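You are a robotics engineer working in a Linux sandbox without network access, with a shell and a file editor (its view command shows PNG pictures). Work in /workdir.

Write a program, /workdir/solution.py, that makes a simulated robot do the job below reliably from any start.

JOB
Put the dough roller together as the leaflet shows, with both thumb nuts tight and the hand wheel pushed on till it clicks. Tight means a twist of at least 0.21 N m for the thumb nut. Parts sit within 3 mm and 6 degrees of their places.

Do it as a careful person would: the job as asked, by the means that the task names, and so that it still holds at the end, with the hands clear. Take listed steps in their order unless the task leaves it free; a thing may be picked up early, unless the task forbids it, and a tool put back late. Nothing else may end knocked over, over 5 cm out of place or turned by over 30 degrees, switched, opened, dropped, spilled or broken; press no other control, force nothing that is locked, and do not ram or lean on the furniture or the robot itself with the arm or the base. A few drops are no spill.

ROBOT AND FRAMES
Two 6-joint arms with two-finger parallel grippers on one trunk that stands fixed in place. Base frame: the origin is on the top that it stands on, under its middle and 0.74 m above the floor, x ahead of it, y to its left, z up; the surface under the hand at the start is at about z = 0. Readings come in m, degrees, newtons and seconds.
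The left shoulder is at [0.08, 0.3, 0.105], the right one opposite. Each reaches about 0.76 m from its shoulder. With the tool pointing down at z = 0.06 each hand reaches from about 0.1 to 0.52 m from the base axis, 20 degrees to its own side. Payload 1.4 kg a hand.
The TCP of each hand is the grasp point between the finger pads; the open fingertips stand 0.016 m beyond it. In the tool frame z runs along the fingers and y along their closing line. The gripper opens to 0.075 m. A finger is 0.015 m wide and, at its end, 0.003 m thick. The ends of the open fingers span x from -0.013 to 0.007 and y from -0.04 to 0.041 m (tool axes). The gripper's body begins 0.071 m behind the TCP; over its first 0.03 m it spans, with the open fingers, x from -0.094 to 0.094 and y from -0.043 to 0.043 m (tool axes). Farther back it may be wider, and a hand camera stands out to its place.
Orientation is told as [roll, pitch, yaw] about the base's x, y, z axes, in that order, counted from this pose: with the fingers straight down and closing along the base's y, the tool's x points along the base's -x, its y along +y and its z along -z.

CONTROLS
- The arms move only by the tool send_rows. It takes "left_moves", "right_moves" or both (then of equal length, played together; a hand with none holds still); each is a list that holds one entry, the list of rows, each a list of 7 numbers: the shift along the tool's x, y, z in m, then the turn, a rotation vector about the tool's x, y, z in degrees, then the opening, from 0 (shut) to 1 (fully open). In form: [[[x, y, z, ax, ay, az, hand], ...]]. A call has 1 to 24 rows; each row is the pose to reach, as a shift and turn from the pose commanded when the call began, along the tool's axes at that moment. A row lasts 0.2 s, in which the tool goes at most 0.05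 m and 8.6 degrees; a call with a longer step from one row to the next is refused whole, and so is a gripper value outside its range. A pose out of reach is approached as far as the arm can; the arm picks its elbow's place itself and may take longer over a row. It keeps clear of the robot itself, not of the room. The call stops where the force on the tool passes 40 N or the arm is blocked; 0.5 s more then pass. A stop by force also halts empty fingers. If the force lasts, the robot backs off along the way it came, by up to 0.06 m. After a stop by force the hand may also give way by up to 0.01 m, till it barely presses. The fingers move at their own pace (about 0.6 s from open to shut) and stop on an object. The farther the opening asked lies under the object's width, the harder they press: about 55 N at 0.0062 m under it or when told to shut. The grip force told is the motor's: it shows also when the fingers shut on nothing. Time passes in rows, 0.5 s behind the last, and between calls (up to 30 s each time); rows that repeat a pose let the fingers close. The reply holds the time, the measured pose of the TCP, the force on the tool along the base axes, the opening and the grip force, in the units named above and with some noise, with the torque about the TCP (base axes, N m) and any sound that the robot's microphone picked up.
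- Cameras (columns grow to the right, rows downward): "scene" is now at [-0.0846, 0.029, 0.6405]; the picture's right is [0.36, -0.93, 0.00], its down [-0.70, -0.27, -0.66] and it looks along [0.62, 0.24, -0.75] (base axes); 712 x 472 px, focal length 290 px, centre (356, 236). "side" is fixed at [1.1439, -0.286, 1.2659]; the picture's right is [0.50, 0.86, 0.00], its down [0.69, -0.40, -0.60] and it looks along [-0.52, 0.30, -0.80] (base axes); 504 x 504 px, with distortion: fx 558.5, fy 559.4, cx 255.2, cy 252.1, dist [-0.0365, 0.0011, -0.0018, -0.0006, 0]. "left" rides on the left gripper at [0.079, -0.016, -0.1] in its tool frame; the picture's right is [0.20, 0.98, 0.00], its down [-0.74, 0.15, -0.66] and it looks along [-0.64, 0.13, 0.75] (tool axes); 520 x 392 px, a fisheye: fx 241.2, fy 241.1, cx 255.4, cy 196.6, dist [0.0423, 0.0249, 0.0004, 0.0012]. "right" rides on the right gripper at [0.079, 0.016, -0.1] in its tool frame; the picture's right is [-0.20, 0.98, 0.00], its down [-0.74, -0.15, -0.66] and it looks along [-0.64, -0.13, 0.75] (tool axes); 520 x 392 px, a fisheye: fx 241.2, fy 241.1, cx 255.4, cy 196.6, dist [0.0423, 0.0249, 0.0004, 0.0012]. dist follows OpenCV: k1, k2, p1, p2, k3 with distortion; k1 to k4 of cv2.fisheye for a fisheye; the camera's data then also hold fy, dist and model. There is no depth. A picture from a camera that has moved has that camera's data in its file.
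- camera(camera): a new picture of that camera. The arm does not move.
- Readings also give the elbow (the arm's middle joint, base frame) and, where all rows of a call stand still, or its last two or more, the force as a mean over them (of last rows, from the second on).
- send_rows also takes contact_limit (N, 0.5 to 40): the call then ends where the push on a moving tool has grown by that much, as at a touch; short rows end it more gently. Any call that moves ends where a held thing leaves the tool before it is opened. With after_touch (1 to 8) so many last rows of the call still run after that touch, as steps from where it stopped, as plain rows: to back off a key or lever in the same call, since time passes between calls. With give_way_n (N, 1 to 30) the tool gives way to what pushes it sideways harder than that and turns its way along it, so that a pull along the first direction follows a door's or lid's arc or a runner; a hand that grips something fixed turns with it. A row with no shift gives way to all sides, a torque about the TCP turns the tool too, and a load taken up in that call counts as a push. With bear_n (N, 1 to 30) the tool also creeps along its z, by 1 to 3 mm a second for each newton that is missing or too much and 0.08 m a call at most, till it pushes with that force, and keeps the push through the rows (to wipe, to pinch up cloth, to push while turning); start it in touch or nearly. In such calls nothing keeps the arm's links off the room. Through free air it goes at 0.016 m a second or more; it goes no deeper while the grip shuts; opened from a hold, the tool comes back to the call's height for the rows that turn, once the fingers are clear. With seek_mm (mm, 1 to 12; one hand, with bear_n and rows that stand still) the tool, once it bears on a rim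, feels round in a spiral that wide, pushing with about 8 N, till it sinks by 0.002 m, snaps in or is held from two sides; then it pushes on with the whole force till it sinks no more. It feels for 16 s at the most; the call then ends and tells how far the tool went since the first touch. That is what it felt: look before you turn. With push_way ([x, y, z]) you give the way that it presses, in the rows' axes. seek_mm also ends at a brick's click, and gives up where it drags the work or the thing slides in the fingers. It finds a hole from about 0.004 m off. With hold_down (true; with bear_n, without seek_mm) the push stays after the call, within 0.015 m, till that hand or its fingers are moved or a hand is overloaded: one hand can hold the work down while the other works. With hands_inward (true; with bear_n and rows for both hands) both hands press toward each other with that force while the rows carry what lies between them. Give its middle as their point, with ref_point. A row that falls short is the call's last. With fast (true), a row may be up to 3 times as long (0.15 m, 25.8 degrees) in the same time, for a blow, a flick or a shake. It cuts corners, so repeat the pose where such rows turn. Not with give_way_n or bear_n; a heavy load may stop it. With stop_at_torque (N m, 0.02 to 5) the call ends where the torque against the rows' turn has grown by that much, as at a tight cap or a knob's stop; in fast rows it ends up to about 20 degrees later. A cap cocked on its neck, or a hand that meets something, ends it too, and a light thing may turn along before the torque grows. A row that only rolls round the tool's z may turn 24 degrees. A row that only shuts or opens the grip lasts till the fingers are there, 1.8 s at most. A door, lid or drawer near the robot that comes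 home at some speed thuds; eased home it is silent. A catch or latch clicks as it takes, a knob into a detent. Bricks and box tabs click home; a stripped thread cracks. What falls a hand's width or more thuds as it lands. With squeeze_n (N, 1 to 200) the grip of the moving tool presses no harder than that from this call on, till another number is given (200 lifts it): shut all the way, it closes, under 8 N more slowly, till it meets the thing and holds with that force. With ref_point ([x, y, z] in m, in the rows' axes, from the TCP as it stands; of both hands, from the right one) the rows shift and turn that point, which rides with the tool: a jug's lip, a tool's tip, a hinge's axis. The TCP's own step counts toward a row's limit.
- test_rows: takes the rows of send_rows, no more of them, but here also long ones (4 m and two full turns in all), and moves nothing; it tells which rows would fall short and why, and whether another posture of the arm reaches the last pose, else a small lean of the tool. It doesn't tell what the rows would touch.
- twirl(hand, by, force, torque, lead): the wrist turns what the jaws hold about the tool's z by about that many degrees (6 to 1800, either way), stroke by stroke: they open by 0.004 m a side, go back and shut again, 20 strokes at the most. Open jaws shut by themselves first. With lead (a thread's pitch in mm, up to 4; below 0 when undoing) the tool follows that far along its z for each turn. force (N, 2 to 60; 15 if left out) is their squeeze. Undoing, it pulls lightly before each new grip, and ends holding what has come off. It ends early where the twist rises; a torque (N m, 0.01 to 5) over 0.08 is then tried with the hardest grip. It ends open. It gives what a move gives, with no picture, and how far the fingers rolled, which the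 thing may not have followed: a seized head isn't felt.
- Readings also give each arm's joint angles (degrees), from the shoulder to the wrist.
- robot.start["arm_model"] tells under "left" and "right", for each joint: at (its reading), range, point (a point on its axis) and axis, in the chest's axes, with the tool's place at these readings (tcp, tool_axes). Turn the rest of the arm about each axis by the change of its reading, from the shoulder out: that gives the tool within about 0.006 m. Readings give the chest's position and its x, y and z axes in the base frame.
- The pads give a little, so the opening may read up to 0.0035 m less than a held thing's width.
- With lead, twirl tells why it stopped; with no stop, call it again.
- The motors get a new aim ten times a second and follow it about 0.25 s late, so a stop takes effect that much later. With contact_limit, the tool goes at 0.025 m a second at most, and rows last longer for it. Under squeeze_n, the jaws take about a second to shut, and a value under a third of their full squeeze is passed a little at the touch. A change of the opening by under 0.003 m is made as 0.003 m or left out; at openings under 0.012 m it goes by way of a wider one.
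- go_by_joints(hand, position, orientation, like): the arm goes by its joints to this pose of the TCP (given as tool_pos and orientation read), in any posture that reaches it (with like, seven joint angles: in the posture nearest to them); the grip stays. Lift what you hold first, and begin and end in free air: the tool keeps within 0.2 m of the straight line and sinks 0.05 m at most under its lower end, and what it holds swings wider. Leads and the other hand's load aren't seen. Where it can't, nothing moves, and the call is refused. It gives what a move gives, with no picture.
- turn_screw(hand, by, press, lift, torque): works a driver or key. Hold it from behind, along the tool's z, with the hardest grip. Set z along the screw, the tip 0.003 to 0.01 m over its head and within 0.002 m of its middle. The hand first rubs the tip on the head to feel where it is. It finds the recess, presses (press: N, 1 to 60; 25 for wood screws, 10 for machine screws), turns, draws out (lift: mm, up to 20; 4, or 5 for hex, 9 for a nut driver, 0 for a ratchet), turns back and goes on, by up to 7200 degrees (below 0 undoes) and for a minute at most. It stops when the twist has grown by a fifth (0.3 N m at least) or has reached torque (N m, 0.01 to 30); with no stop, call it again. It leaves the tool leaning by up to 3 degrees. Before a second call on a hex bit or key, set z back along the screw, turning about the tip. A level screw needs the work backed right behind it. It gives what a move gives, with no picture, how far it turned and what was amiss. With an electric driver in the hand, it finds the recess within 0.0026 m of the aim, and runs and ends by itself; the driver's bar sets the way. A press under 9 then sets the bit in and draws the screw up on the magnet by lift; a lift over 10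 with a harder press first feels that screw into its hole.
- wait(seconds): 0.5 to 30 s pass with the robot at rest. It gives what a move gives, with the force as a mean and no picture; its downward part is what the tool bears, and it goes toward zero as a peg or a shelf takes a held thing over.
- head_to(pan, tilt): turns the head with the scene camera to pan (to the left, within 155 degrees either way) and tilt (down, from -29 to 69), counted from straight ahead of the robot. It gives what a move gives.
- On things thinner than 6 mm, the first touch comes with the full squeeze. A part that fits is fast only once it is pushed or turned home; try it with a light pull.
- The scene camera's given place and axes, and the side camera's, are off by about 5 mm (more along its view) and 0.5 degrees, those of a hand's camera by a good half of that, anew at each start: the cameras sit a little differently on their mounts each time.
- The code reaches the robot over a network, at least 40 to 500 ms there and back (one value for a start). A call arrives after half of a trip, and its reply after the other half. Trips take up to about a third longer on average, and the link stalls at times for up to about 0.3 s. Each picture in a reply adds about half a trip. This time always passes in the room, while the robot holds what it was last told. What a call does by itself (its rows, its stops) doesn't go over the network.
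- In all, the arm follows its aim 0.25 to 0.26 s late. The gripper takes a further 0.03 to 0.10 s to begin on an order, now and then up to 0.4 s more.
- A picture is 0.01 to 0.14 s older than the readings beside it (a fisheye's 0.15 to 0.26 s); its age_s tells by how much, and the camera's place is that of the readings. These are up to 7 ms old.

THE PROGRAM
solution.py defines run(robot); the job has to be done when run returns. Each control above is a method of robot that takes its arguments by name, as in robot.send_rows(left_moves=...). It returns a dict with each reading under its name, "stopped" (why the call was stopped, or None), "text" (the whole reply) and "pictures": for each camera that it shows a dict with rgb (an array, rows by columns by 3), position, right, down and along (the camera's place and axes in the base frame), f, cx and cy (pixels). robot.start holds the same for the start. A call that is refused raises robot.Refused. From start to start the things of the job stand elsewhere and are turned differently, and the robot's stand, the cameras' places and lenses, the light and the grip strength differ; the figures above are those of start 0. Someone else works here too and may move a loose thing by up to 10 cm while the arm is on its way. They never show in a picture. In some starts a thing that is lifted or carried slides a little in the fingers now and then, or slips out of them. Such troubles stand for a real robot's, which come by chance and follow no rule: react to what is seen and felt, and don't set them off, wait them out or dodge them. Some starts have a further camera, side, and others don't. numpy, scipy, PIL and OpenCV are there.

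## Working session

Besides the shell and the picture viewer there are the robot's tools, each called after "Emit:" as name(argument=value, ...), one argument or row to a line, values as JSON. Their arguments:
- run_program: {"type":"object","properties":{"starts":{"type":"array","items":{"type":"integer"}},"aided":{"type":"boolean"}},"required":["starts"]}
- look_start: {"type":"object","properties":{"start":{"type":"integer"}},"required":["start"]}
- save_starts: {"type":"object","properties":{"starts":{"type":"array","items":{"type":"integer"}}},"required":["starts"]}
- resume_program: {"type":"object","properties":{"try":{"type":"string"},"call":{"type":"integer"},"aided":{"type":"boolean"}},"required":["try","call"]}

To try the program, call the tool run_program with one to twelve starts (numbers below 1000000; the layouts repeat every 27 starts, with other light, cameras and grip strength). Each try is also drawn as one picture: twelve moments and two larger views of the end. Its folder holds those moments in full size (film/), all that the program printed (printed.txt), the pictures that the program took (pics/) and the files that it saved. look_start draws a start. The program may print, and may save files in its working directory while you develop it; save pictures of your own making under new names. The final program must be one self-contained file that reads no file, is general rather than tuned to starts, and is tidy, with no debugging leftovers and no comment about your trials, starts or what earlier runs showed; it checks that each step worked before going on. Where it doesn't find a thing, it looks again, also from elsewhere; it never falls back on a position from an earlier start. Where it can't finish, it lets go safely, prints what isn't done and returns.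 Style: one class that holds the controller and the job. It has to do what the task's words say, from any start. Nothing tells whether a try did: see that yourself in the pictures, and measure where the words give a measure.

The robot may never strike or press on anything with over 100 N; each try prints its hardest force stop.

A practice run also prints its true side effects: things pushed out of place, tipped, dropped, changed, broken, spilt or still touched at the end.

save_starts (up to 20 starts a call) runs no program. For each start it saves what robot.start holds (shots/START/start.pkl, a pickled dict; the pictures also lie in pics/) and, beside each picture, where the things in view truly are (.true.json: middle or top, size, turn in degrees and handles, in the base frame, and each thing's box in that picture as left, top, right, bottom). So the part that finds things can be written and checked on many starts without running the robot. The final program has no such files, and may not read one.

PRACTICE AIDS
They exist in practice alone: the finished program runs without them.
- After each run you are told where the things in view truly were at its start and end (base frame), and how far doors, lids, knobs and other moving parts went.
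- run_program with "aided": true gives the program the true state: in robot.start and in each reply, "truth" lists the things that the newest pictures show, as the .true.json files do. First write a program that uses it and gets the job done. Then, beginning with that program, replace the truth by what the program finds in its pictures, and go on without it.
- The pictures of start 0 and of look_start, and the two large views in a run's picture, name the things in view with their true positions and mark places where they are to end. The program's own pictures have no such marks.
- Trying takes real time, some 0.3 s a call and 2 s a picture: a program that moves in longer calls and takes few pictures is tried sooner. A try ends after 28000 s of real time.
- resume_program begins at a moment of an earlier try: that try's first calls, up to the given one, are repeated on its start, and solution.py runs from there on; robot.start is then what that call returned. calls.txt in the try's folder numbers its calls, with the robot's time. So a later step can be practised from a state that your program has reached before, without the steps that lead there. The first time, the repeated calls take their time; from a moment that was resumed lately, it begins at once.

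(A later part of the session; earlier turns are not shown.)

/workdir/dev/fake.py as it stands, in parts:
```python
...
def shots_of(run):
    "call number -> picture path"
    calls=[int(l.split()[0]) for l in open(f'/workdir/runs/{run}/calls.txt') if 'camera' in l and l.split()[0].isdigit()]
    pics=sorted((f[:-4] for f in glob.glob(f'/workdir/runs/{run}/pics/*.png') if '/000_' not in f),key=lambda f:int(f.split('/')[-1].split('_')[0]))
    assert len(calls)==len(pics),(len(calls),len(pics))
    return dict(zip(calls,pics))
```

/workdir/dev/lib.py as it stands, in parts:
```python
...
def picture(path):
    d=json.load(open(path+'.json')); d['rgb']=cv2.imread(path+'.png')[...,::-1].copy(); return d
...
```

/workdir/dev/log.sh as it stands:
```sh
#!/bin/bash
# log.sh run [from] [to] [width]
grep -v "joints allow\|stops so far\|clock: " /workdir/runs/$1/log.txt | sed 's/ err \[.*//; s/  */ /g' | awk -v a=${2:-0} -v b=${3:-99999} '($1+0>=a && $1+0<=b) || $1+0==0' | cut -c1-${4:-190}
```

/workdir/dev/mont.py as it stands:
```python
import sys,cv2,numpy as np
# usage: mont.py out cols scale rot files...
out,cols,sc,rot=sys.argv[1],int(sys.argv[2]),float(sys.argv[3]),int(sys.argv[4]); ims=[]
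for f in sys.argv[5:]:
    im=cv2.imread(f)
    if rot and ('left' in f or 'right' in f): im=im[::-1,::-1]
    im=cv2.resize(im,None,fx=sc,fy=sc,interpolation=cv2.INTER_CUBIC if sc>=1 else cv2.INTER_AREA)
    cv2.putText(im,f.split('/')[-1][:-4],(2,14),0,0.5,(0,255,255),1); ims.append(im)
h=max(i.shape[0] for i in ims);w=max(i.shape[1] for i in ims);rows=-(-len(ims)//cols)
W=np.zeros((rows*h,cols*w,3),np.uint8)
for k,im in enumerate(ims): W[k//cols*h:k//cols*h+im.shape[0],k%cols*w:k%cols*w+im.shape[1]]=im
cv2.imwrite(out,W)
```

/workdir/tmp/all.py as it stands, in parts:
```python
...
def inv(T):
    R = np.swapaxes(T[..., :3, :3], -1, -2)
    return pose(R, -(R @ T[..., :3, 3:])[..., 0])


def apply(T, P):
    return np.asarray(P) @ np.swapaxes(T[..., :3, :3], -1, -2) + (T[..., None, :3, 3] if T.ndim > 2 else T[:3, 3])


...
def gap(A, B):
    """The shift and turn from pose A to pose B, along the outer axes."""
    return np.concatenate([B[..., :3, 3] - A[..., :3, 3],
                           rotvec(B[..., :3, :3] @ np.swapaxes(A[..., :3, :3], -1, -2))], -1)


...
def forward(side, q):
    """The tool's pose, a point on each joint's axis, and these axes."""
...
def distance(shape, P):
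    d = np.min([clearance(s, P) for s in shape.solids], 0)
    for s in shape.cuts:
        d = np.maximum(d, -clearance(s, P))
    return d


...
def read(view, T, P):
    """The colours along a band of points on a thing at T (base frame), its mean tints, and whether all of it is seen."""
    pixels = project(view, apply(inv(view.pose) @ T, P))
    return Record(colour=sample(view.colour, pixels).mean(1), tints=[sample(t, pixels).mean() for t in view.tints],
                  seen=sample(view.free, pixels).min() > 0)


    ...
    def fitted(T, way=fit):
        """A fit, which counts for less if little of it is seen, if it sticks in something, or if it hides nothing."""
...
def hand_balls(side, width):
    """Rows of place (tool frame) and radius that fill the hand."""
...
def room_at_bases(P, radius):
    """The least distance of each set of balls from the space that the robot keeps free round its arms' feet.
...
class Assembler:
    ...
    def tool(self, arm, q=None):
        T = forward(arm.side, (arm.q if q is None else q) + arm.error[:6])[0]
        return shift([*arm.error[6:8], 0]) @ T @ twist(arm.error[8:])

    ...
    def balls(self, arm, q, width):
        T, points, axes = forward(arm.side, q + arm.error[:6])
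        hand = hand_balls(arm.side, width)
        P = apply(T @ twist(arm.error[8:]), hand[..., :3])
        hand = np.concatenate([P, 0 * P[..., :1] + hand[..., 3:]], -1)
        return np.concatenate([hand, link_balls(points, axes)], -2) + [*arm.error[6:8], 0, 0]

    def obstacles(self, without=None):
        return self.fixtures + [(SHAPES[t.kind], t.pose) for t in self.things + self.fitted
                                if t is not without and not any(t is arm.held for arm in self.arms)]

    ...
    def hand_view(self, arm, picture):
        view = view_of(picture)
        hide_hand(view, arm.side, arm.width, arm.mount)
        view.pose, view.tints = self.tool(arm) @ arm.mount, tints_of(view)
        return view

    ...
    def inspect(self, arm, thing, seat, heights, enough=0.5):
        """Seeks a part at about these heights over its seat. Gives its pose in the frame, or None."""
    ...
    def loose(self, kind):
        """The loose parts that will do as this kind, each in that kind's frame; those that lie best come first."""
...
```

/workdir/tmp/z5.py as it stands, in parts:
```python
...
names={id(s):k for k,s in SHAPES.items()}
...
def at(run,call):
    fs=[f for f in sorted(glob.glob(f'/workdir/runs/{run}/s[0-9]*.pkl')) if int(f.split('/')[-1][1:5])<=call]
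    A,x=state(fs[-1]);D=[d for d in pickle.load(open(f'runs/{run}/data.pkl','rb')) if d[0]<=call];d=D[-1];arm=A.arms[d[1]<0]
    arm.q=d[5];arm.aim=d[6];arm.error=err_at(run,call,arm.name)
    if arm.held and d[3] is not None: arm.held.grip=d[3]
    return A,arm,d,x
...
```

```bash
cd /workdir; cat > tmp/z15.py <<'E'
__name__='x'
exec(open('/workdir/tmp/z5.py').read())
ims=[]
for run in sorted(glob.glob('runs/03[237]_*')):
    run=run[5:]
    L=[l for l in open(f'runs/{run}/log.txt')]
    for i,l in enumerate(L):
        if 'inspect wheel' not in l: continue
        c=int(l.split()[0])
        try: A,arm,d,x=at(run,c)
        except Exception as e: print(run,e);continue
        t=A.loose('wheel')[0] if A.loose('wheel') else A.fitted[-1]
        seat=x[1] if x else None
        if seat is None: continue
        for a in A.arms: a.held=None
        t.pose=A.frame@seat;arm.width=.075
        p=picture(shots_of(run)[c]);A.look=lambda arm:A.hand_view(arm,p);A.sight_frame=lambda *a:None
        _f=fit;R=[]
        fit=lambda *a,**k:(R.append(_f(*a,**k)),R[-1])[1]
        T=A.inspect(arm,t,seat,np.arange(0,.024,.006),.55);fit=_f
        print(run.ljust(13),c,l.split('wheel q')[1].strip()[:62].ljust(62),'| new',np.array([f.quality*100 for f in R]).round(),None if T is None else gap(seat,T)[:3]*1e3)
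E
python3 tmp/z15.py
```

```text
032_start54   727 [0.67 0.4  0.13 0.49] n 97 [-0.13 -1.8  -0.45  0.21  0.04 -0.1 | new [86. 47. 31. 44.] [-0.1 -2.  -0.4]
032_start55   766 [0.62 0.39 0.14 0.27] n 153 [-0.64 -1.89  0.05  0.28  0.08 -2. | new [68. 50. 33. 36.] [-0.7 -1.9  0. ]
032_start57   774 [0.82 0.36 0.24 0.29] n 227 [ 0.08 -1.21 -0.63  0.3  -0.01 -0. | new [90. 46. 37. 47.] [ 0.2 -1.3 -0.7]
032_start58   686 [0.89 0.4  0.11 0.22] n 234 [ 0.02 -0.63 -0.61  0.34 -0.04  0. | new [93. 51. 36. 41.] [ 0.1 -0.7 -0.6]
032_start59   706 [0.86 0.83 0.21 0.63] n 118 [ 0.27 -2.53 -0.55  0.7   0.15  0. | new [84. 83. 34. 68.] [-0.2 -3.8 -0.2]
032_start61   763 [0.76 0.39 0.13 0.24] n 194 [-0.03 -1.06  0.45  0.19  0.02 -0. | new [78. 53. 30. 45.] [-0.3 -0.9  0. ]
032_start62   807 [0.44 0.28 0.24 0.26] n 115 None                               | new [75. 76. 30. 39.] [ 0.2 -2.9 -0.3]
032_start62   810 [0.86 0.92 0.1  0.57] n 141 [ 0.19 -3.47 -0.56 -0.43  1.54 -0. | new [79. 81. 25. 35.] [ 0.2 -3.5 -0.7]
032_start66   856 [0.8  0.36 0.15 0.5 ] n 118 [ 0.01 -1.38 -0.16  5.03 -0.15  2. | new [62. 62. 30. 28.] [ 0.2 -1.5 -0.2]
032_start67   796 [0.69 0.48 0.27 0.36] n 167 [ 0.05 -1.3  -0.91  0.46  0.12 -2. | new [93. 64. 39. 48.] [ 0.2 -2.2 -0.9]
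032_start68   686 [0.8  0.47 0.2  0.54] n 118 [-0.22 -3.47 -0.26  4.77 -0.16  1. | new [48. 90. 38. 37.] [-0.1 -5.2 -0.4]
032_start73   870 [0.91 0.22 0.13 0.32] n 143 [-1.18 -0.59 -0.91  0.07  0.99 -0. | new [97. 97. 19. 31.] [-1.2 -0.6 -0.6]
033_start60   746 [0.76 0.3  0.23 0.23] n 220 [ 0.14 -0.52 -0.69  0.34 -0.03 -0. | new [87. 48. 35. 46.] [ 0.2 -0.6 -0.8]
033_start63   974 [0.48 0.73 0.26 0.29] n 207 [ 0.02 -3.34 -0.4   0.77 -0.09  0. | new [51. 74. 33. 37.] [ 0.3 -3.4 -0.6]
033_start64   1087 [0.87 0.22 0.22 0.29] n 201 [ 0.11  0.62 -0.82  0.59  0.01 -1. | new [91. 43. 37. 28.] [ 0.1  0.5 -0.8]
033_start65   795 [0.62 0.56 0.07 0.32] n 185 [ 0.14 -1.96 -0.27  2.27 -0.04  1. | new [72. 70. 22. 34.] [-0.1 -1.9 -0.7]
033_start69   754 [0.78 0.33 0.23 0.31] n 222 [ 0.22 -0.26 -0.73  0.15 -0.   -0. | new [90. 47. 43. 46.] [ 0.3 -0.4 -0.8]
033_start70   848 [0.88 0.28 0.23 0.33] n 151 [ 0.04 -1.48 -0.67  0.55 -0.01 -0. | new [86. 40. 49. 50.] [ 0.2 -1.5 -0.7]
033_start71   781 [0.81 0.38 0.23 0.36] n 226 [ 0.21 -1.02 -0.54 -0.   -0.02 -0. | new [92. 50. 45. 57.] [ 0.3 -1.1 -0.6]
033_start72   728 [0.8  0.42 0.16 0.23] n 232 [ 0.18 -1.05 -0.86  0.28  0.01 -0. | new [90. 43. 26. 38.] [ 0.4 -1.1 -0.9]
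033_start74   781 [0.81 0.62 0.22 0.33] n 192 [ 0.03 -1.47 -0.9   0.08  0.   -0. | new [84. 45. 48. 51.] [ 0.3 -1.6 -1. ]
033_start75   812 [0.84 0.23 0.23 0.38] n 143 [ 0.11 -0.99 -0.68  0.19 -0.11 -0. | new [86. 42. 41. 51.] [ 0.2 -0.9 -0.7]
033_start76   877 [0.82 0.16 0.22 0.49] n 123 [ 0.04 -1.36 -0.71  0.38 -0.05  0. | new [86. 39. 51. 53.] [ 0.2 -1.7 -0.8]
033_start77   885 [0.85 0.42 0.08 0.25] n 231 [-0.04  0.54 -0.41  0.24  0.01 -0. | new [88. 45. 34. 40.] [ 0.1  0.6 -0.4]
037_start100  1104 [0.71 0.39 0.15 0.43] n 107 [ 0.01 -1.9  -0.45  0.09 -0.02  0. | new [82. 82. 43. 58.] [ 0.1 -2.2 -0.4]
037_start106  938 [0.33 0.52 0.43 0.25] n 192 None                               | new [38. 43. 39. 25.] None
037_start106  943 [0.28 0.48 0.14 0.12] n 164 None                               | new [32. 80. 21. 20.] [-0.7 -4.4 -0. ]
037_start106  948 [0.12 0.76 0.07 0.03] n 126 [-1.32 -4.83 -0.66  5.23  0.05 -0. | new [26. 68. 21.  5.] [-1.4 -4.7 -0.9]
037_start106  966 [0.92 0.09 0.07 0.12] n 70 [-0.07  0.92 -0.15  0.05 -0.47 -0.2 | new [90. 18. 23. 23.] [ 0.5 -0.4  0.3]
037_start107  738 [0.8  0.19 0.14 0.54] n 108 [ 0.26 -0.32 -0.85  0.32  0.09  0. | new [73. 32. 25. 48.] [ 0.  -0.6 -0.8]
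037_start115  731 [0.86 0.43 0.1  0.31] n 236 [ 0.13 -0.7  -0.85  0.42  0.03 -1. | new [91. 54. 26. 44.] [ 0.2 -0.9 -0.9]
037_start134  733 [0.77 0.38 0.17 0.27] n 204 [ 0.18 -0.87 -0.75  0.27 -0.01 -0. | new [78. 57. 40. 48.] [ 0.1 -0.8 -0.7]
037_start87   758 [0.78 0.36 0.12 0.25] n 212 [ 0.03 -1.32 -0.91  0.2  -0.03 -0. | new [83. 52. 43. 55.] [ 0.1 -1.3 -1. ]
037_start89   751 [0.74 0.48 0.14 0.22] n 182 [-0.44 -1.4  -0.05 -0.39  0.06 -1. | new [75. 54. 31. 40.] [-0.2 -1.6 -0.1]
037_start91   726 [0.78 0.42 0.14 0.29] n 222 [ 0.23 -0.76 -1.05  0.38 -0.1  -0. | new [78. 45. 32. 47.] [-0.5 -0.6 -0.1]
037_start94   839 [0.8  0.42 0.24 0.3 ] n 230 [-0.05 -1.17 -0.58  0.17 -0.15 -0. | new [76. 53. 35. 50.] [-0.  -1.8 -0.8]
037_start96   716 [0.71 0.35 0.15 0.27] n 182 [-0.01 -0.68  0.89 -0.03  0.04 -0. | new [71. 55. 45. 50.] [-0.4 -0.6  0. ]
037_start98   773 [0.73 0.73 0.18 0.24] n 189 [-0.02 -2.81 -0.62  3.07 -0.02 -0. | new [85. 52. 44. 47.] [-0.1 -2.8 -0.5]
```

```bash
cd /workdir; dev/log.sh 037_start100 30 60 170; echo ...; dev/log.sh 037_start100 150 170 170; echo ....; dev/log.sh 037_start96 615 650 170
```

```text
 0 sight left frame q 0.82 n 1043 [-0.28 -0.34 0.01 -0.03 0.03 -0.03]
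 31 route left 1 to [-85. -15. 95. 82. 0. 0.]
 34 route left 1 to [ 0. -15. 95. 82. 0. 0.]
 36 known wheel(190,-118) plate(163,140) plate(304,-304) block(87,12) block(-48,-113) cap(111,-176) nut(12,-161) nut(166,-249) bridg(654,489) beari(19,83) beari(62,158) c
 36 missing {}
 36 ===== bearing [ 0. 116. 50.] clock 120.5 real 191
 36 look_at bearing [19.98 83.51 0. ]
 36 route left 1 to [-54. -39. 148. 50. -21. -82.]
 38 sight left bearing q 0.94 n 109 [ 3.62 0.23 -0.1 -0.33 -0.36 -0.26]
 38 confirm True bearing True [23.61 83.74 -0.1 ] up [ 0.01 -0. 1. ]
 38 look_at bearing [ 62.3 158.74 0. ]
 38 route left 2 to [-58. -17. 127. 72. 2. -25.]
 40 sight left bearing q 0.83 n 94 [-39.02 -12.98 -0.25 -0.16 -0.87 -4.3 ]
 40 confirm True bearing True [ 23.28 145.76 -0.25] up [ 0. -0.02 1. ]
 40 chose merit -4.7 reach -3.3 in 5.0 s
 40 pick left bearing at [ 23.28 145.76 -0.25] yaw 76 merit -4.66 z [-0.42 0. -0.91] up [ 0. -0.02 1. ] stop None
 40 route left 5 to [-128. -20. 137. 66. 33. -47.]
 43 sight left bearing q 0.89 n 180 [ 6.29 -4.73 0.18 -0.4 0.18 -0.28]
 43 confirm True bearing True [ 29.57 141.03 -0.07] up [-0.01 -0.01 1. ]
 44 trim False [ 0.89 0.53 0.24 0.08 -0.02 -0.07] -> [ 0.89 0.53 0.24 0.08 -0.02 -0.07]
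 47 trim True [-2.11 -3.44 -5.37 -0.82 0.51 0.73] -> [-0.35 -3.25 -5.54 -1.63 0.66 0.87]
 48 STOPPED send_rows stopped in row 1 (left hand): the force on the tool passed its limit at 40 N (the readings are from after the stop); the commanded pose is now the m
 52 picked False F [ 0. 2. -1.] w 53.4
 52 HUNT bearing [ 29.57 141.03 -0.07]
 52 route left 5 to [100. 20. 62. 80. 0. 0.]
 54 route right 2 to [ 75. 40. 46. 80. 5. -58.]
 57 sight right frame q 0.77 n 489 [-0.23 -0. 0.43 0.04 -0.01 -0.01]
 57 known wheel(190,-118) plate(304,-304) block(-48,-113) beari(111,-176) nut(12,-161) nut(166,-249) bridg(654,489) beari(219,-5) upper(578,348) drive(548,283) beari(23,8
 57 look_at bearing [ 23.43 138.64 0. ]
 57 route right 3 to [-100. 20. 62. 80. 0. 0.]
 59 route left 5 to [-128. -13. 124. 71. 1. 55.]
...
 0 sight left frame q 0.82 n 1043 [-0.28 -0.34 0.01 -0.03 0.03 -0.03]
 150 held q 0.78 n 159 [-0.26 0.11 0.17 -0.11 -0.46 -0.28]
 150 sight left built q 0.81 n 1341 [-0. -0. -0. 0. -0. 0.]
 150 trim False [-0.32 -0.5 1.72 -0.35 -0.72 0.11] -> [-0.32 -0.5 1.72 -0.35 -0.72 0.11]
 150 let_down from [ 1.04 -0.23 92.38 -0.28 0.06 -0.11]
 152 held q 0.79 n 161 [-0.18 0.04 0.08 0.16 -0.87 -0.18]
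 152 sight left built q 0.81 n 1317 [-0. -0. -0. 0. -0. 0.]
 152 wiggle from [ 4.7 -3.24 89.34 -1.08 -0.31 -0.02] F [-3. 2. 1.] w 24.9
 155 held q 0.79 n 160 [ 0.19 -0.05 -0.01 0.32 0.23 -0.13]
 155 sight left built q 0.77 n 1211 [ 0. 0.01 0. -0. 0. 0. ]
 155 let_down False at [ 3.23 -5.44 88.72 -1.76 -1.29 -0.28] F [1. 0. 2.] w 24.9
 157 held q 0.79 n 154 [-0.13 -0.15 -0.04 0.49 -0.46 -0.5 ]
 157 sight left built q 0.76 n 1249 [ 0. -0. 0. -0. 0. 0.]
 158 trim True [ 1.45 1.91 -2.95 0.16 -0.83 -0.14] -> [-0.33 0.26 -0.06 -0.63 -0.62 0.53]
 159 held q 0.79 n 162 [-0.25 0.11 -0.06 -0.29 -0.69 0.48]
 159 sight left built q 0.82 n 1344 [ 0. 0. 0. -0. -0. 0.]
 159 trim False [-0.27 0.74 -0.21 -0.45 0.15 0.79] -> [-0.27 0.74 -0.21 -0.45 0.15 0.79]
 159 let_down from [ 0.98 0.8 94.31 -0.19 -0.81 -0.8 ]
 161 held q 0.77 n 156 [-0.03 -0.11 0.44 0.62 -1.14 -0.15]
 161 sight left built q 0.83 n 1348 [-0. -0. -0. 0. -0. 0.]
 161 wiggle from [ 3.47 -1.88 89.12 -1.09 -0.86 -0.87] F [-5. 3. -0.] w 24.9
 162 STOPPED send_rows stopped in row 7 (left hand): the force on the tool passed its limit at 40 N (the readings are from after the stop); the commanded pose is now the 
 165 held q 0.48 n 122 [0. 0. 0. 0. 0. 0.]
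 165 sight left built q 0.77 n 1282 [ 0. 0. 0. -0. 0. -0.]
 165 let_down False at [ 1.06 -1.35 86.77 -1.8 -0.87 0.71] F [-0. 1. -2.] w 24.9
 167 held q 0.49 n 122 [0. 0. 0. 0. 0. 0.]
 167 sight left built q 0.78 n 1299 [-0. -0. -0. 0. -0. -0.]
 169 trim True [-2.85 -2.09 -2.04 -0.54 -0.51 -0.33] -> [-0.09 0.56 -1.42 0.02 -1.16 0.47]
 170 held q 0.40 n 94 [0. 0. 0. 0. 0. 0.]
 170 sight left built q 0.77 n 1262 [-0. -0. -0. -0. -0. -0.]
 170 trim False [-0.18 0.53 -1.45 -0.02 -1.17 0.4 ] -> [-0.18 0.53 -1.45 -0.02 -1.17 0.4 ]
 170 let_down from [-1.36 -1.26 95.54 -0.63 0.52 -0.39]
....
 0 sight left frame q 0.87 n 1851 [ 0.23 -0.33 -0.37 -0.02 -0.03 0.05]
 615 held q 0.76 n 211 [-0.62 -0.1 -0.54 0.74 -0.01 1.01]
 615 sight left built q 0.75 n 522 [ 0. -0.01 -0. -0. -0. -0. ]
 618 trim True [-13.28 -0.1 -6.88 -0.18 2.3 0.6 ] -> [-2.58 0.67 0.88 0.4 0.36 -0.16]
 619 held q 0.81 n 225 [-0.02 -0.06 -0.08 0.67 0.07 0.09]
 619 sight left built q 0.70 n 706 [-0. 0. -0. 0. -0. 0.]
 622 trim True [-2.42 0.98 0.56 0.57 0.93 -0.18] -> [ 2.21 -0.83 -2.19 0.25 -0.14 -0.02]
 623 held q 0.66 n 185 [-0. -0. 0.09 0.14 -0.07 -0.04]
 623 sight left built q 0.68 n 769 [ 0. 0. -0. -0. 0. -0.]
 626 trim True [ 2.74 -0.58 -2.2 0.14 -0.01 -0.13] -> [-2.14 0.19 -0.55 -0.02 1.08 -0.07]
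 627 held q 0.80 n 223 [-0.04 -0.04 -0.17 0.25 0.14 0.09]
 627 sight left built q 0.71 n 518 [-0. -0.01 -0. 0. 0. -0. ]
 630 trim True [-2.77 -0.3 -0.75 0.15 1.46 -0.02] -> [ 0.22 0.07 9.12 0.28 -0.53 -0.06]
 630 let_down from [-0.04 -0.09 8.08 -0.37 -0.26 0.06]
 632 held q 0.71 n 199 [-0.08 -0.01 -0.17 0.27 -0.33 -0.01]
 632 sight left built q 0.65 n 589 [-0. 0. 0. -0. -0. -0.]
 632 let_down True at [ 0.34 -0.1 -0.47 0.12 0.56 0.07] F [-2. 1. -3.] w 53.5
 632 let_go
 635 STOPPED send_rows stopped in row 4 (left hand): the force on the tool passed its limit at 40 N (the readings are from after the stop); the commanded pose is now the 
 639 put True
 640 sight left built q 0.67 n 817 [ 0. 0. -0. -0. -0. 0.]
 640 inspect plate q [0.83 0.83 0.82] n 244 [ 0.69 -0.14 -0.18 -0.76 0.56 -0.09]
 640 check True
 640 ===== plate [-67.9 0. 77.8] clock 1569.3 real 2708
 640 chose merit -2.4 reach -0.3 in 1.3 s
 640 pick right plate at [ 622.55 -139.85 0. ] yaw -47 merit -2.39 z [ 0. 0.57 -0.82] up [0. 0. 1.] stop (array([0.24, 0.22]), array([0., 0., 1.]))
 640 route left 2 to [100. 20. 62. 80. 0. 0.]
 642 route right 2 to [ 13. 61. 30. 58. 17. -26.]
 645 sight right plate q 0.98 n 279 [ 7.97 -4.03 -0.51 0.03 -0.08 0.25]
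 645 confirm True plate True [ 630.52 -143.87 -0.51] up [0. 0. 1.]
 646 trim False [-1.19 -1.92 -3.02 -0.27 0.32 -0.34] -> [-1.19 -1.92 -3.02 -0.27 0.32 -0.34]
 649 trim True [ 2.87 -1.48 -1.97 -0.12 -0.52 0.01] -> [-1.71 -1.64 -2.81 0.21 0.65 -0.14]
```

```bash
cd /workdir; cat > tmp/z16.py <<'E'
__name__='x'
exec(open('/workdir/tmp/z5.py').read())
for a in sys.argv[1:]:
    run,call,w=a.split(':');call=int(call);w=float(w)/1e3;A,arm,d,x=at(run,call);B=A.balls(arm,arm.q,w);nh=len(hand_balls(1,w))
    r={}
    for s,T in A.obstacles():
        dd=distance(s,apply(inv(T),B[:,:3]))-B[:,3];k=dd.argmin()
        if dd.min()<.025: r[names[id(s)]]=(round(dd.min()*1e3),(hand_balls(arm.side,w)[k,:3]*1e3).round().tolist() if k<nh else 'link%d'%(k-nh))
    h=hand_balls(arm.side,w);P=apply(forward(arm.side,arm.q)[0],h[:,:3]);rb=room_at_bases(P[:,None],h[:,3:]);k=rb.argmin()
    print(a,d[0],arm.name,'q',np.degrees(arm.q).round(1),'lag',np.degrees(arm.aim-arm.q),'F',d[7],d[8],'\n    tcp',A.tool(arm)[:3,3]*1e3,'z',A.tool(arm)[:3,2].round(2)*10,r,'base %.0f'%(rb[k]*1e3),h[k,:3]*1e3,'lowest %.0f'%(1e3*(B[:,2]-B[:,3]).min()))
E
python3 tmp/z16.py 037_start100:{43,44,45,46,47,50,51}:45 037_start100:{158,160,164}:25 037_start96:{631,633,634,637,638}:60; grep -n "STOPPED" runs/037_start100/log.txt | cut -c1-400; ls runs/037_start100/o004* runs/037_start100/o016* runs/037_start96/o063*
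```

```text
037_start100:43:45 42 left q [-128.6  -19.1  136.6   66.5   34.2  -48.2] lag [ 0.7 -0.7 -0.1 -0.7 -0.9  1.2] F [-1.3, 0.0, -0.3] [0.0, -0.09, 0.0] 
    tcp [ 15.7 153.5  63.3] z [ 4.4 -3.1 -8.4] {'mast': (20, [-82.0, -34.0, -60.0])} base 17 [ 5.  24.5 13.5] lowest 39
037_start100:44:45 44 left q [-124.1  -19.   141.5   57.3   33.7  -42.4] lag [ 0.1 -0.4  0.1  0.1 -0.   0.2] F [0.6, 0.2, 0.0] [-0.03, 0.02, 0.04] 
    tcp [ 23.5 143.5  41.3] z [ 4.3 -3.2 -8.5] {'mast': (9, [-82.0, -34.0, -60.0]), 'bearing': (14, [5.0, 24.0, 14.0])} base 14 [  89.  -18. -112.] lowest 17
037_start100:45:45 45 left q [-124.1  -18.1  144.5   53.9   33.6  -41.4] lag [ 0.2  0.8  0.6 -2.1  0.1 -0.7] F [-0.3, 3.5, 8.9] [-0.09, 0.4, -0.08] 
    tcp [ 26.5 147.4  26.9] z [ 4.3 -3.2 -8.5] {'mast': (12, [-82.0, -34.0, -60.0]), 'bearing': (0, [5.0, 24.0, 14.0])} base 8 [  89.  -18. -112.] lowest 3
037_start100:46:45 46 left q [-124.4  -16.8  143.7   54.4   33.4  -41.4] lag [ 0.5  0.5  1.  -2.5  0.2 -0.9] F [-0.8, 4.3, 9.8] [0.04, 0.46, -0.02] 
    tcp [ 24.7 147.   27. ] z [ 4.3 -3.  -8.5] {'mast': (11, [-82.0, -34.0, -60.0]), 'bearing': (1, [5.0, 24.0, 14.0])} base 10 [  89.  -18. -112.] lowest 3
037_start100:47:45 47 left q [-124.3  -17.   143.8   54.3   33.3  -41.4] lag [ 0.5  0.5  1.2 -3.   0.3 -1. ] F [-1.8, 3.1, 11.4] [0.03, 0.3, -0.14] 
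    tcp [ 24.7 147.1  27.1] z [ 4.3 -3.  -8.5] {'mast': (11, [-82.0, -34.0, -60.0]), 'bearing': (1, [5.0, 24.0, 14.0])} base 10 [  89.  -18. -112.] lowest 3
037_start100:50:45 50 left q [-124.7  -17.3  143.1   53.5   34.3  -41.9] lag [ 0.3  0.2  0.5 -1.2  0.1 -0.3] F [-2.6, 0.7, 2.2] [0.09, -0.08, 0.01] 
    tcp [ 21.1 139.2  30.9] z [ 4.2 -3.4 -8.4] {'mast': (7, [-82.0, -34.0, -60.0]), 'bearing': (4, [5.0, 24.0, 14.0])} base 15 [  89.  -18. -112.] lowest 7
037_start100:51:45 51 left q [-124.7  -17.4  143.2   53.2   34.2  -41.8] lag [ 0.3  0.3  0.4 -0.9  0.1 -0.4] F [-1.9, -0.7, 2.1] [0.12, -0.07, -0.06] 
    tcp [ 20.6 138.5  30.8] z [ 4.2 -3.4 -8.4] {'mast': (7, [-82.0, -34.0, -60.0]), 'bearing': (4, [5.0, 24.0, 14.0])} base 16 [  89.  -18. -112.] lowest 7
037_start100:158:25 158 left q [-43.    7.7  89.4  53.2  -3.3  -0.3] lag [-0.  -0.7 -0.2 -1.1  0.2 -0.3] F [-1.6, 0.0, -1.6] [0.05, 0.0, 0.0] 
    tcp [319.6  19.  170.8] z [ 3.2 -4.2 -8.5] {'frame': (15, [-6.0, -14.0, 14.0])} base 180 [  89.  -18. -112.] lowest 60
037_start100:160:25 160 left q [-43.    9.   89.   53.   -3.2  -0.3] lag [ 0.1  1.3  0.2 -0.7 -0.1 -0. ] F [-4.8, 2.9, -0.2] [0.1, 0.02, 0.03] 
    tcp [321.9  15.8 165.6] z [ 3.1 -4.1 -8.5] {'frame': (11, [-10.0, -14.0, 9.0])} base 182 [  89.  -18. -112.] lowest 60
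037_start100:164:25 164 left q [-43.1   7.8  91.   51.5  -2.9  -1.9] lag [ 0.1 -0.5 -0.3 -0.8 -0.  -0.1] F [-0.2, 1.2, -2.2] [-0.07, 0.03, 0.0] 
    tcp [319.7  17.1 164.2] z [ 3.3 -4.2 -8.5] {'frame': (13, [-10.0, -14.0, 9.0])} base 179 [  89.  -18. -112.] lowest 60
037_start96:631:60 631 left q [ -7.1  46.5  47.9  85.6  -8.1 -94.5] lag [-0.1 -0.2 -0.6  0.3 -0.3 -0. ] F [-2.2, 1.0, -2.6] [0.0, -0.02, 0.0] 
    tcp [505.3 174.9  96.1] z [-0.6 -1.9 -9.8] {'drive roller': (14, [-6.0, 32.0, 14.0]), 'upper roller': (-2, [-66.0, 41.0, -46.0]), 'cap': (22, [-82.0, 42.0, -60.0]), 'bridge': (5, [-82.0, 42.0, -60.0]), 'nut': (15, [-80.0, 29.0, -86.0])} base 334 [-82.  42. -60.] lowest 60
037_start96:633:60 633 left q [ -7.1  46.5  47.9  85.6  -8.1 -94.5] lag [-0.  -0.2 -0.6  0.2 -0.1  0. ] F [-2.1, -0.2, -2.2] [-0.04, -0.04, 0.02] 
    tcp [505.7 174.6  96.3] z [-0.6 -1.9 -9.8] {'drive roller': (15, [-6.0, 32.0, 14.0]), 'upper roller': (-1, [-66.0, 41.0, -46.0]), 'cap': (23, [-82.0, 42.0, -60.0]), 'bridge': (5, [-82.0, 42.0, -60.0]), 'nut': (15, [-80.0, 29.0, -86.0])} base 334 [-82.  42. -60.] lowest 60
037_start96:634:60 634 left q [ -7.1  46.6  47.7  85.6  -8.1 -94.5] lag [ 0.  -0.2 -0.4  0.2 -0.1 -0. ] F [-5.6, 0.4, -3.8] [0.0, -0.02, 0.0] 
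    tcp [505.9 174.2  96.7] z [-0.6 -1.9 -9.8] {'drive roller': (15, [-6.0, 32.0, 14.0]), 'upper roller': (-1, [-66.0, 41.0, -46.0]), 'cap': (23, [-82.0, 42.0, -60.0]), 'bridge': (5, [-82.0, 42.0, -60.0]), 'nut': (16, [-80.0, 29.0, -86.0])} base 335 [-82.  42. -60.] lowest 60
037_start96:637:60 637 left q [ -7.4  47.6  44.9  85.9  -8.1 -90.7] lag [-0.  -0.2 -0.5  0.1 -0.1  0.8] F [-9.2, 1.1, -3.3] [0.0, -0.06, 0.09] 
    tcp [509.9 171.5 101. ] z [-0.3 -1.9 -9.8] {'drive roller': (21, [-6.0, 32.0, 14.0]), 'upper roller': (8, [-66.0, 41.0, -46.0]), 'bridge': (11, [-5.0, 42.0, -60.0]), 'nut': (18, [-89.0, 38.0, -76.0])} base 344 [-66.6  42.  -60. ] lowest 60
037_start96:638:60 638 left q [ -7.5  39.9  44.5  86.4  -8.1 -90.3] lag [ 0.   0.4 -0.2 -0.2 -0.1 -0.4] F [0.7, 0.5, 1.2] [0.02, 0.08, -0.05] 
    tcp [505.3 171.7 161.9] z [ 1.  -2.  -9.7] {'upper roller': (23, [-6.0, 32.0, 14.0]), 'bridge': (21, [-50.0, 38.0, -33.0])} base 340 [-66.6  42.  -60. ] lowest 60
45:  48       STOPPED send_rows stopped in row 1 (left hand): the force on the tool passed its limit at 40 N (the readings are from after the stop); the commanded pose is now the measured one
169: 162             STOPPED send_rows stopped in row 7 (left hand): the force on the tool passed its limit at 40 N (the readings are from after the stop); the commanded pose is now the measured one
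949: 998             STOPPED send_rows stopped in row 24 (right hand): the arm was blocked; the commanded pose is now the measured one
runs/037_start100/o0040.jpg
runs/037_start100/o0043.jpg
runs/037_start100/o0161.jpg
runs/037_start100/o0165.jpg
runs/037_start100/o0167.jpg
runs/037_start96/o0632.jpg
```

```bash
cd /workdir; python3 dev/mont.py tmp/m.png 2 0.8 0 runs/037_start100/o0040.jpg runs/037_start100/o0043.jpg runs/037_start100/o0161.jpg runs/037_start100/o0165.jpg; dev/log.sh 037_start100 170 260 150 | grep -v "sight left built\|trim\|route" | head -70
```

```text
 0 sight left frame q 0.82 n 1043 [-0.28 -0.34 0.01 -0.03 0.03 -0.03]
 170 held q 0.40 n 94 [0. 0. 0. 0. 0. 0.]
 170 let_down from [-1.36 -1.26 95.54 -0.63 0.52 -0.39]
 172 held q 0.47 n 87 [0. 0. 0. 0. 0. 0.]
 174 held q 0.42 n 96 [0. 0. 0. 0. 0. 0.]
 174 wiggle from [ 2.55 -4.08 76.38 -3.35 -3.25 -0.86] F [-6. 5. 7.] w 24.9
 177 held q 0.51 n 105 [0. 0. 0. 0. 0. 0.]
 177 let_down False at [ 1.55 -3.47 75.8 -1.01 -1.27 -0.8 ] F [1. 0. 2.] w 24.9
 179 put_down
 181 held q 0.57 n 132 [ 3.44 1.03 -5.7 1.94 8.34 -2.87]
 183 let_go
 186 put False
 186 chose merit -2.7 reach -0.0 in 0.2 s
 186 pick left bearing at [284.46 -66.54 -0.22] yaw -68 merit -2.71 z [ 0.26 0. -0.97] up [0. 0. 1.] stop None
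 188 sight left bearing q 0.92 n 175 [ 4.21 0.33 0.33 -0.63 -0.9 0.36]
 188 confirm True bearing True [288.67 -66.21 0.11] up [0.02 0.01 1. ]
 192 picked True F [ 2. -4. 0.] w 25.2
 192 put_in
 194 held q 0.89 n 172 [-0.52 0.31 -1.6 -0.11 0.72 0.3 ]
 196 held q 0.82 n 167 [ 0.42 0.02 -0.58 -0.53 0.68 -0.33]
 200 held q 0.84 n 162 [ 0.08 -0.07 -0.12 0.16 -0.2 0. ]
 200 let_down from [-0.77 0.28 94.66 -0.27 -0.66 0.41]
 202 held q 0.84 n 143 [-0.04 0.02 0.04 0.1 -0. 0.14]
 204 held q 0.86 n 76 [ 0.18 0.26 -0.29 -0.08 -0.31 -0.38]
 204 let_down True at [ 0.25 0.81 16.29 -0.39 -0.33 0.49] F [ 0. 0. -1.] w 25.2
 204 let_go
 208 put True
 209 inspect bearing q [0.95 0.8 0.83 0.77 0.61 0.64 0.54 0.49 0.39 0.46 0.37 0.26 0.27 0.32 0.3 0.32] n 90 [-0.04 0.68 -0.11 0.93 0.25 -0.67]
 209 check True
 209 ===== drive roller [ 0. 0. 70.] clock 542.1 real 949
 209 chose merit -1.8 reach -0.1 in 0.6 s
 209 pick left drive roller at [548.17 283.66 34. ] yaw -115 merit -1.79 z [ 0. 0.34 -0.94] up [0. 0. 1.] stop (array([0.24, 0.34]), array([0., 0., 1.
 211 sight left drive roller q 0.92 n 195 [ 4.13 -2.08 0.2 -0.01 -0.02 -0.35]
 211 confirm True drive roller True [552.3 281.58 34.2 ] up [0. 0. 1.]
 217 picked True F [-12. 0. -11.] w 43.5
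 217 put_down
 220 held q 0.81 n 166 [ 0.22 0.22 -0.42 -0.02 0.05 0.06]
 222 let_go
 225 chose merit -0.2 reach 0.0 in 0.2 s
 225 pick left drive roller at [239.05 341.42 23. ] yaw 22 merit -0.17 z [ 0. 0. -1.] up [0. 0. 1.] stop None
 228 sight left drive roller q 0.85 n 232 [15.63 8.18 -0.36 0.22 0.09 -0.09]
 228 confirm True drive roller True [254.68 349.6 22.64] up [0. 0. 1.]
 234 picked True F [-1. 0. -5.] w 43.8
 234 put_in
 236 held q 0.71 n 167 [-0.21 0.33 0.2 -0.02 -0.18 0.84]
 238 held q 0.69 n 161 [-0.04 -0.07 -0.32 0. 0.01 -0.07]
 242 held q 0.70 n 163 [-0.04 -0.01 -0.09 0. -0.1 -0.01]
 242 let_down from [-0.32 -0.13 13.48 -1.06 -0.22 -0.17]
 244 held q 0.70 n 163 [ 0.07 0.02 0.08 -0. 0.11 -0.02]
 246 held q 0.70 n 162 [-0. -0.01 -0.02 0. -0.03 0. ]
 246 let_down True at [ 0.58 1.72 -0.01 -0.05 -0.47 0.05] F [ 1. -0. -6.] w 43.8
 246 let_go
 250 put True
 251 inspect drive roller q [0.94 0.69 0.73] n 243 [-0.3 1.09 -0.61 -0.06 0. 0. ]
 251 check True
 251 ===== block [ 0. 116. 70.] clock 639.7 real 1115
 251 look_at block [87.12 12.37 0. ]
 256 sight right block q 0.86 n 203 [-6.81 -5.41 0.3 0.52 1.56 0.48]
 256 confirm True block True [80.32 6.97 0.3 ] up [-0.01 -0.03 1. ]
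 256 look_at block [ -48.3 -113.52 0. ]
 259 sight right block q 0.96 n 166 [-6.97 -6.9 0.5 0.36 1.02 0.19]
 259 confirm True block True [ -55.27 -120.42 0.5 ] up [0.01 0.02 1. ]
 259 chose merit -2.2 reach -0.0 in 3.9 s
 259 pick right block at [ -55.27 -120.42 0.5 ] yaw 87 merit -2.23 z [ 0.5 0. -0.87] up [0.01 0.02 1. ] stop (array([ 0.28, -0.1 ]), array([0., 0., 1.
```

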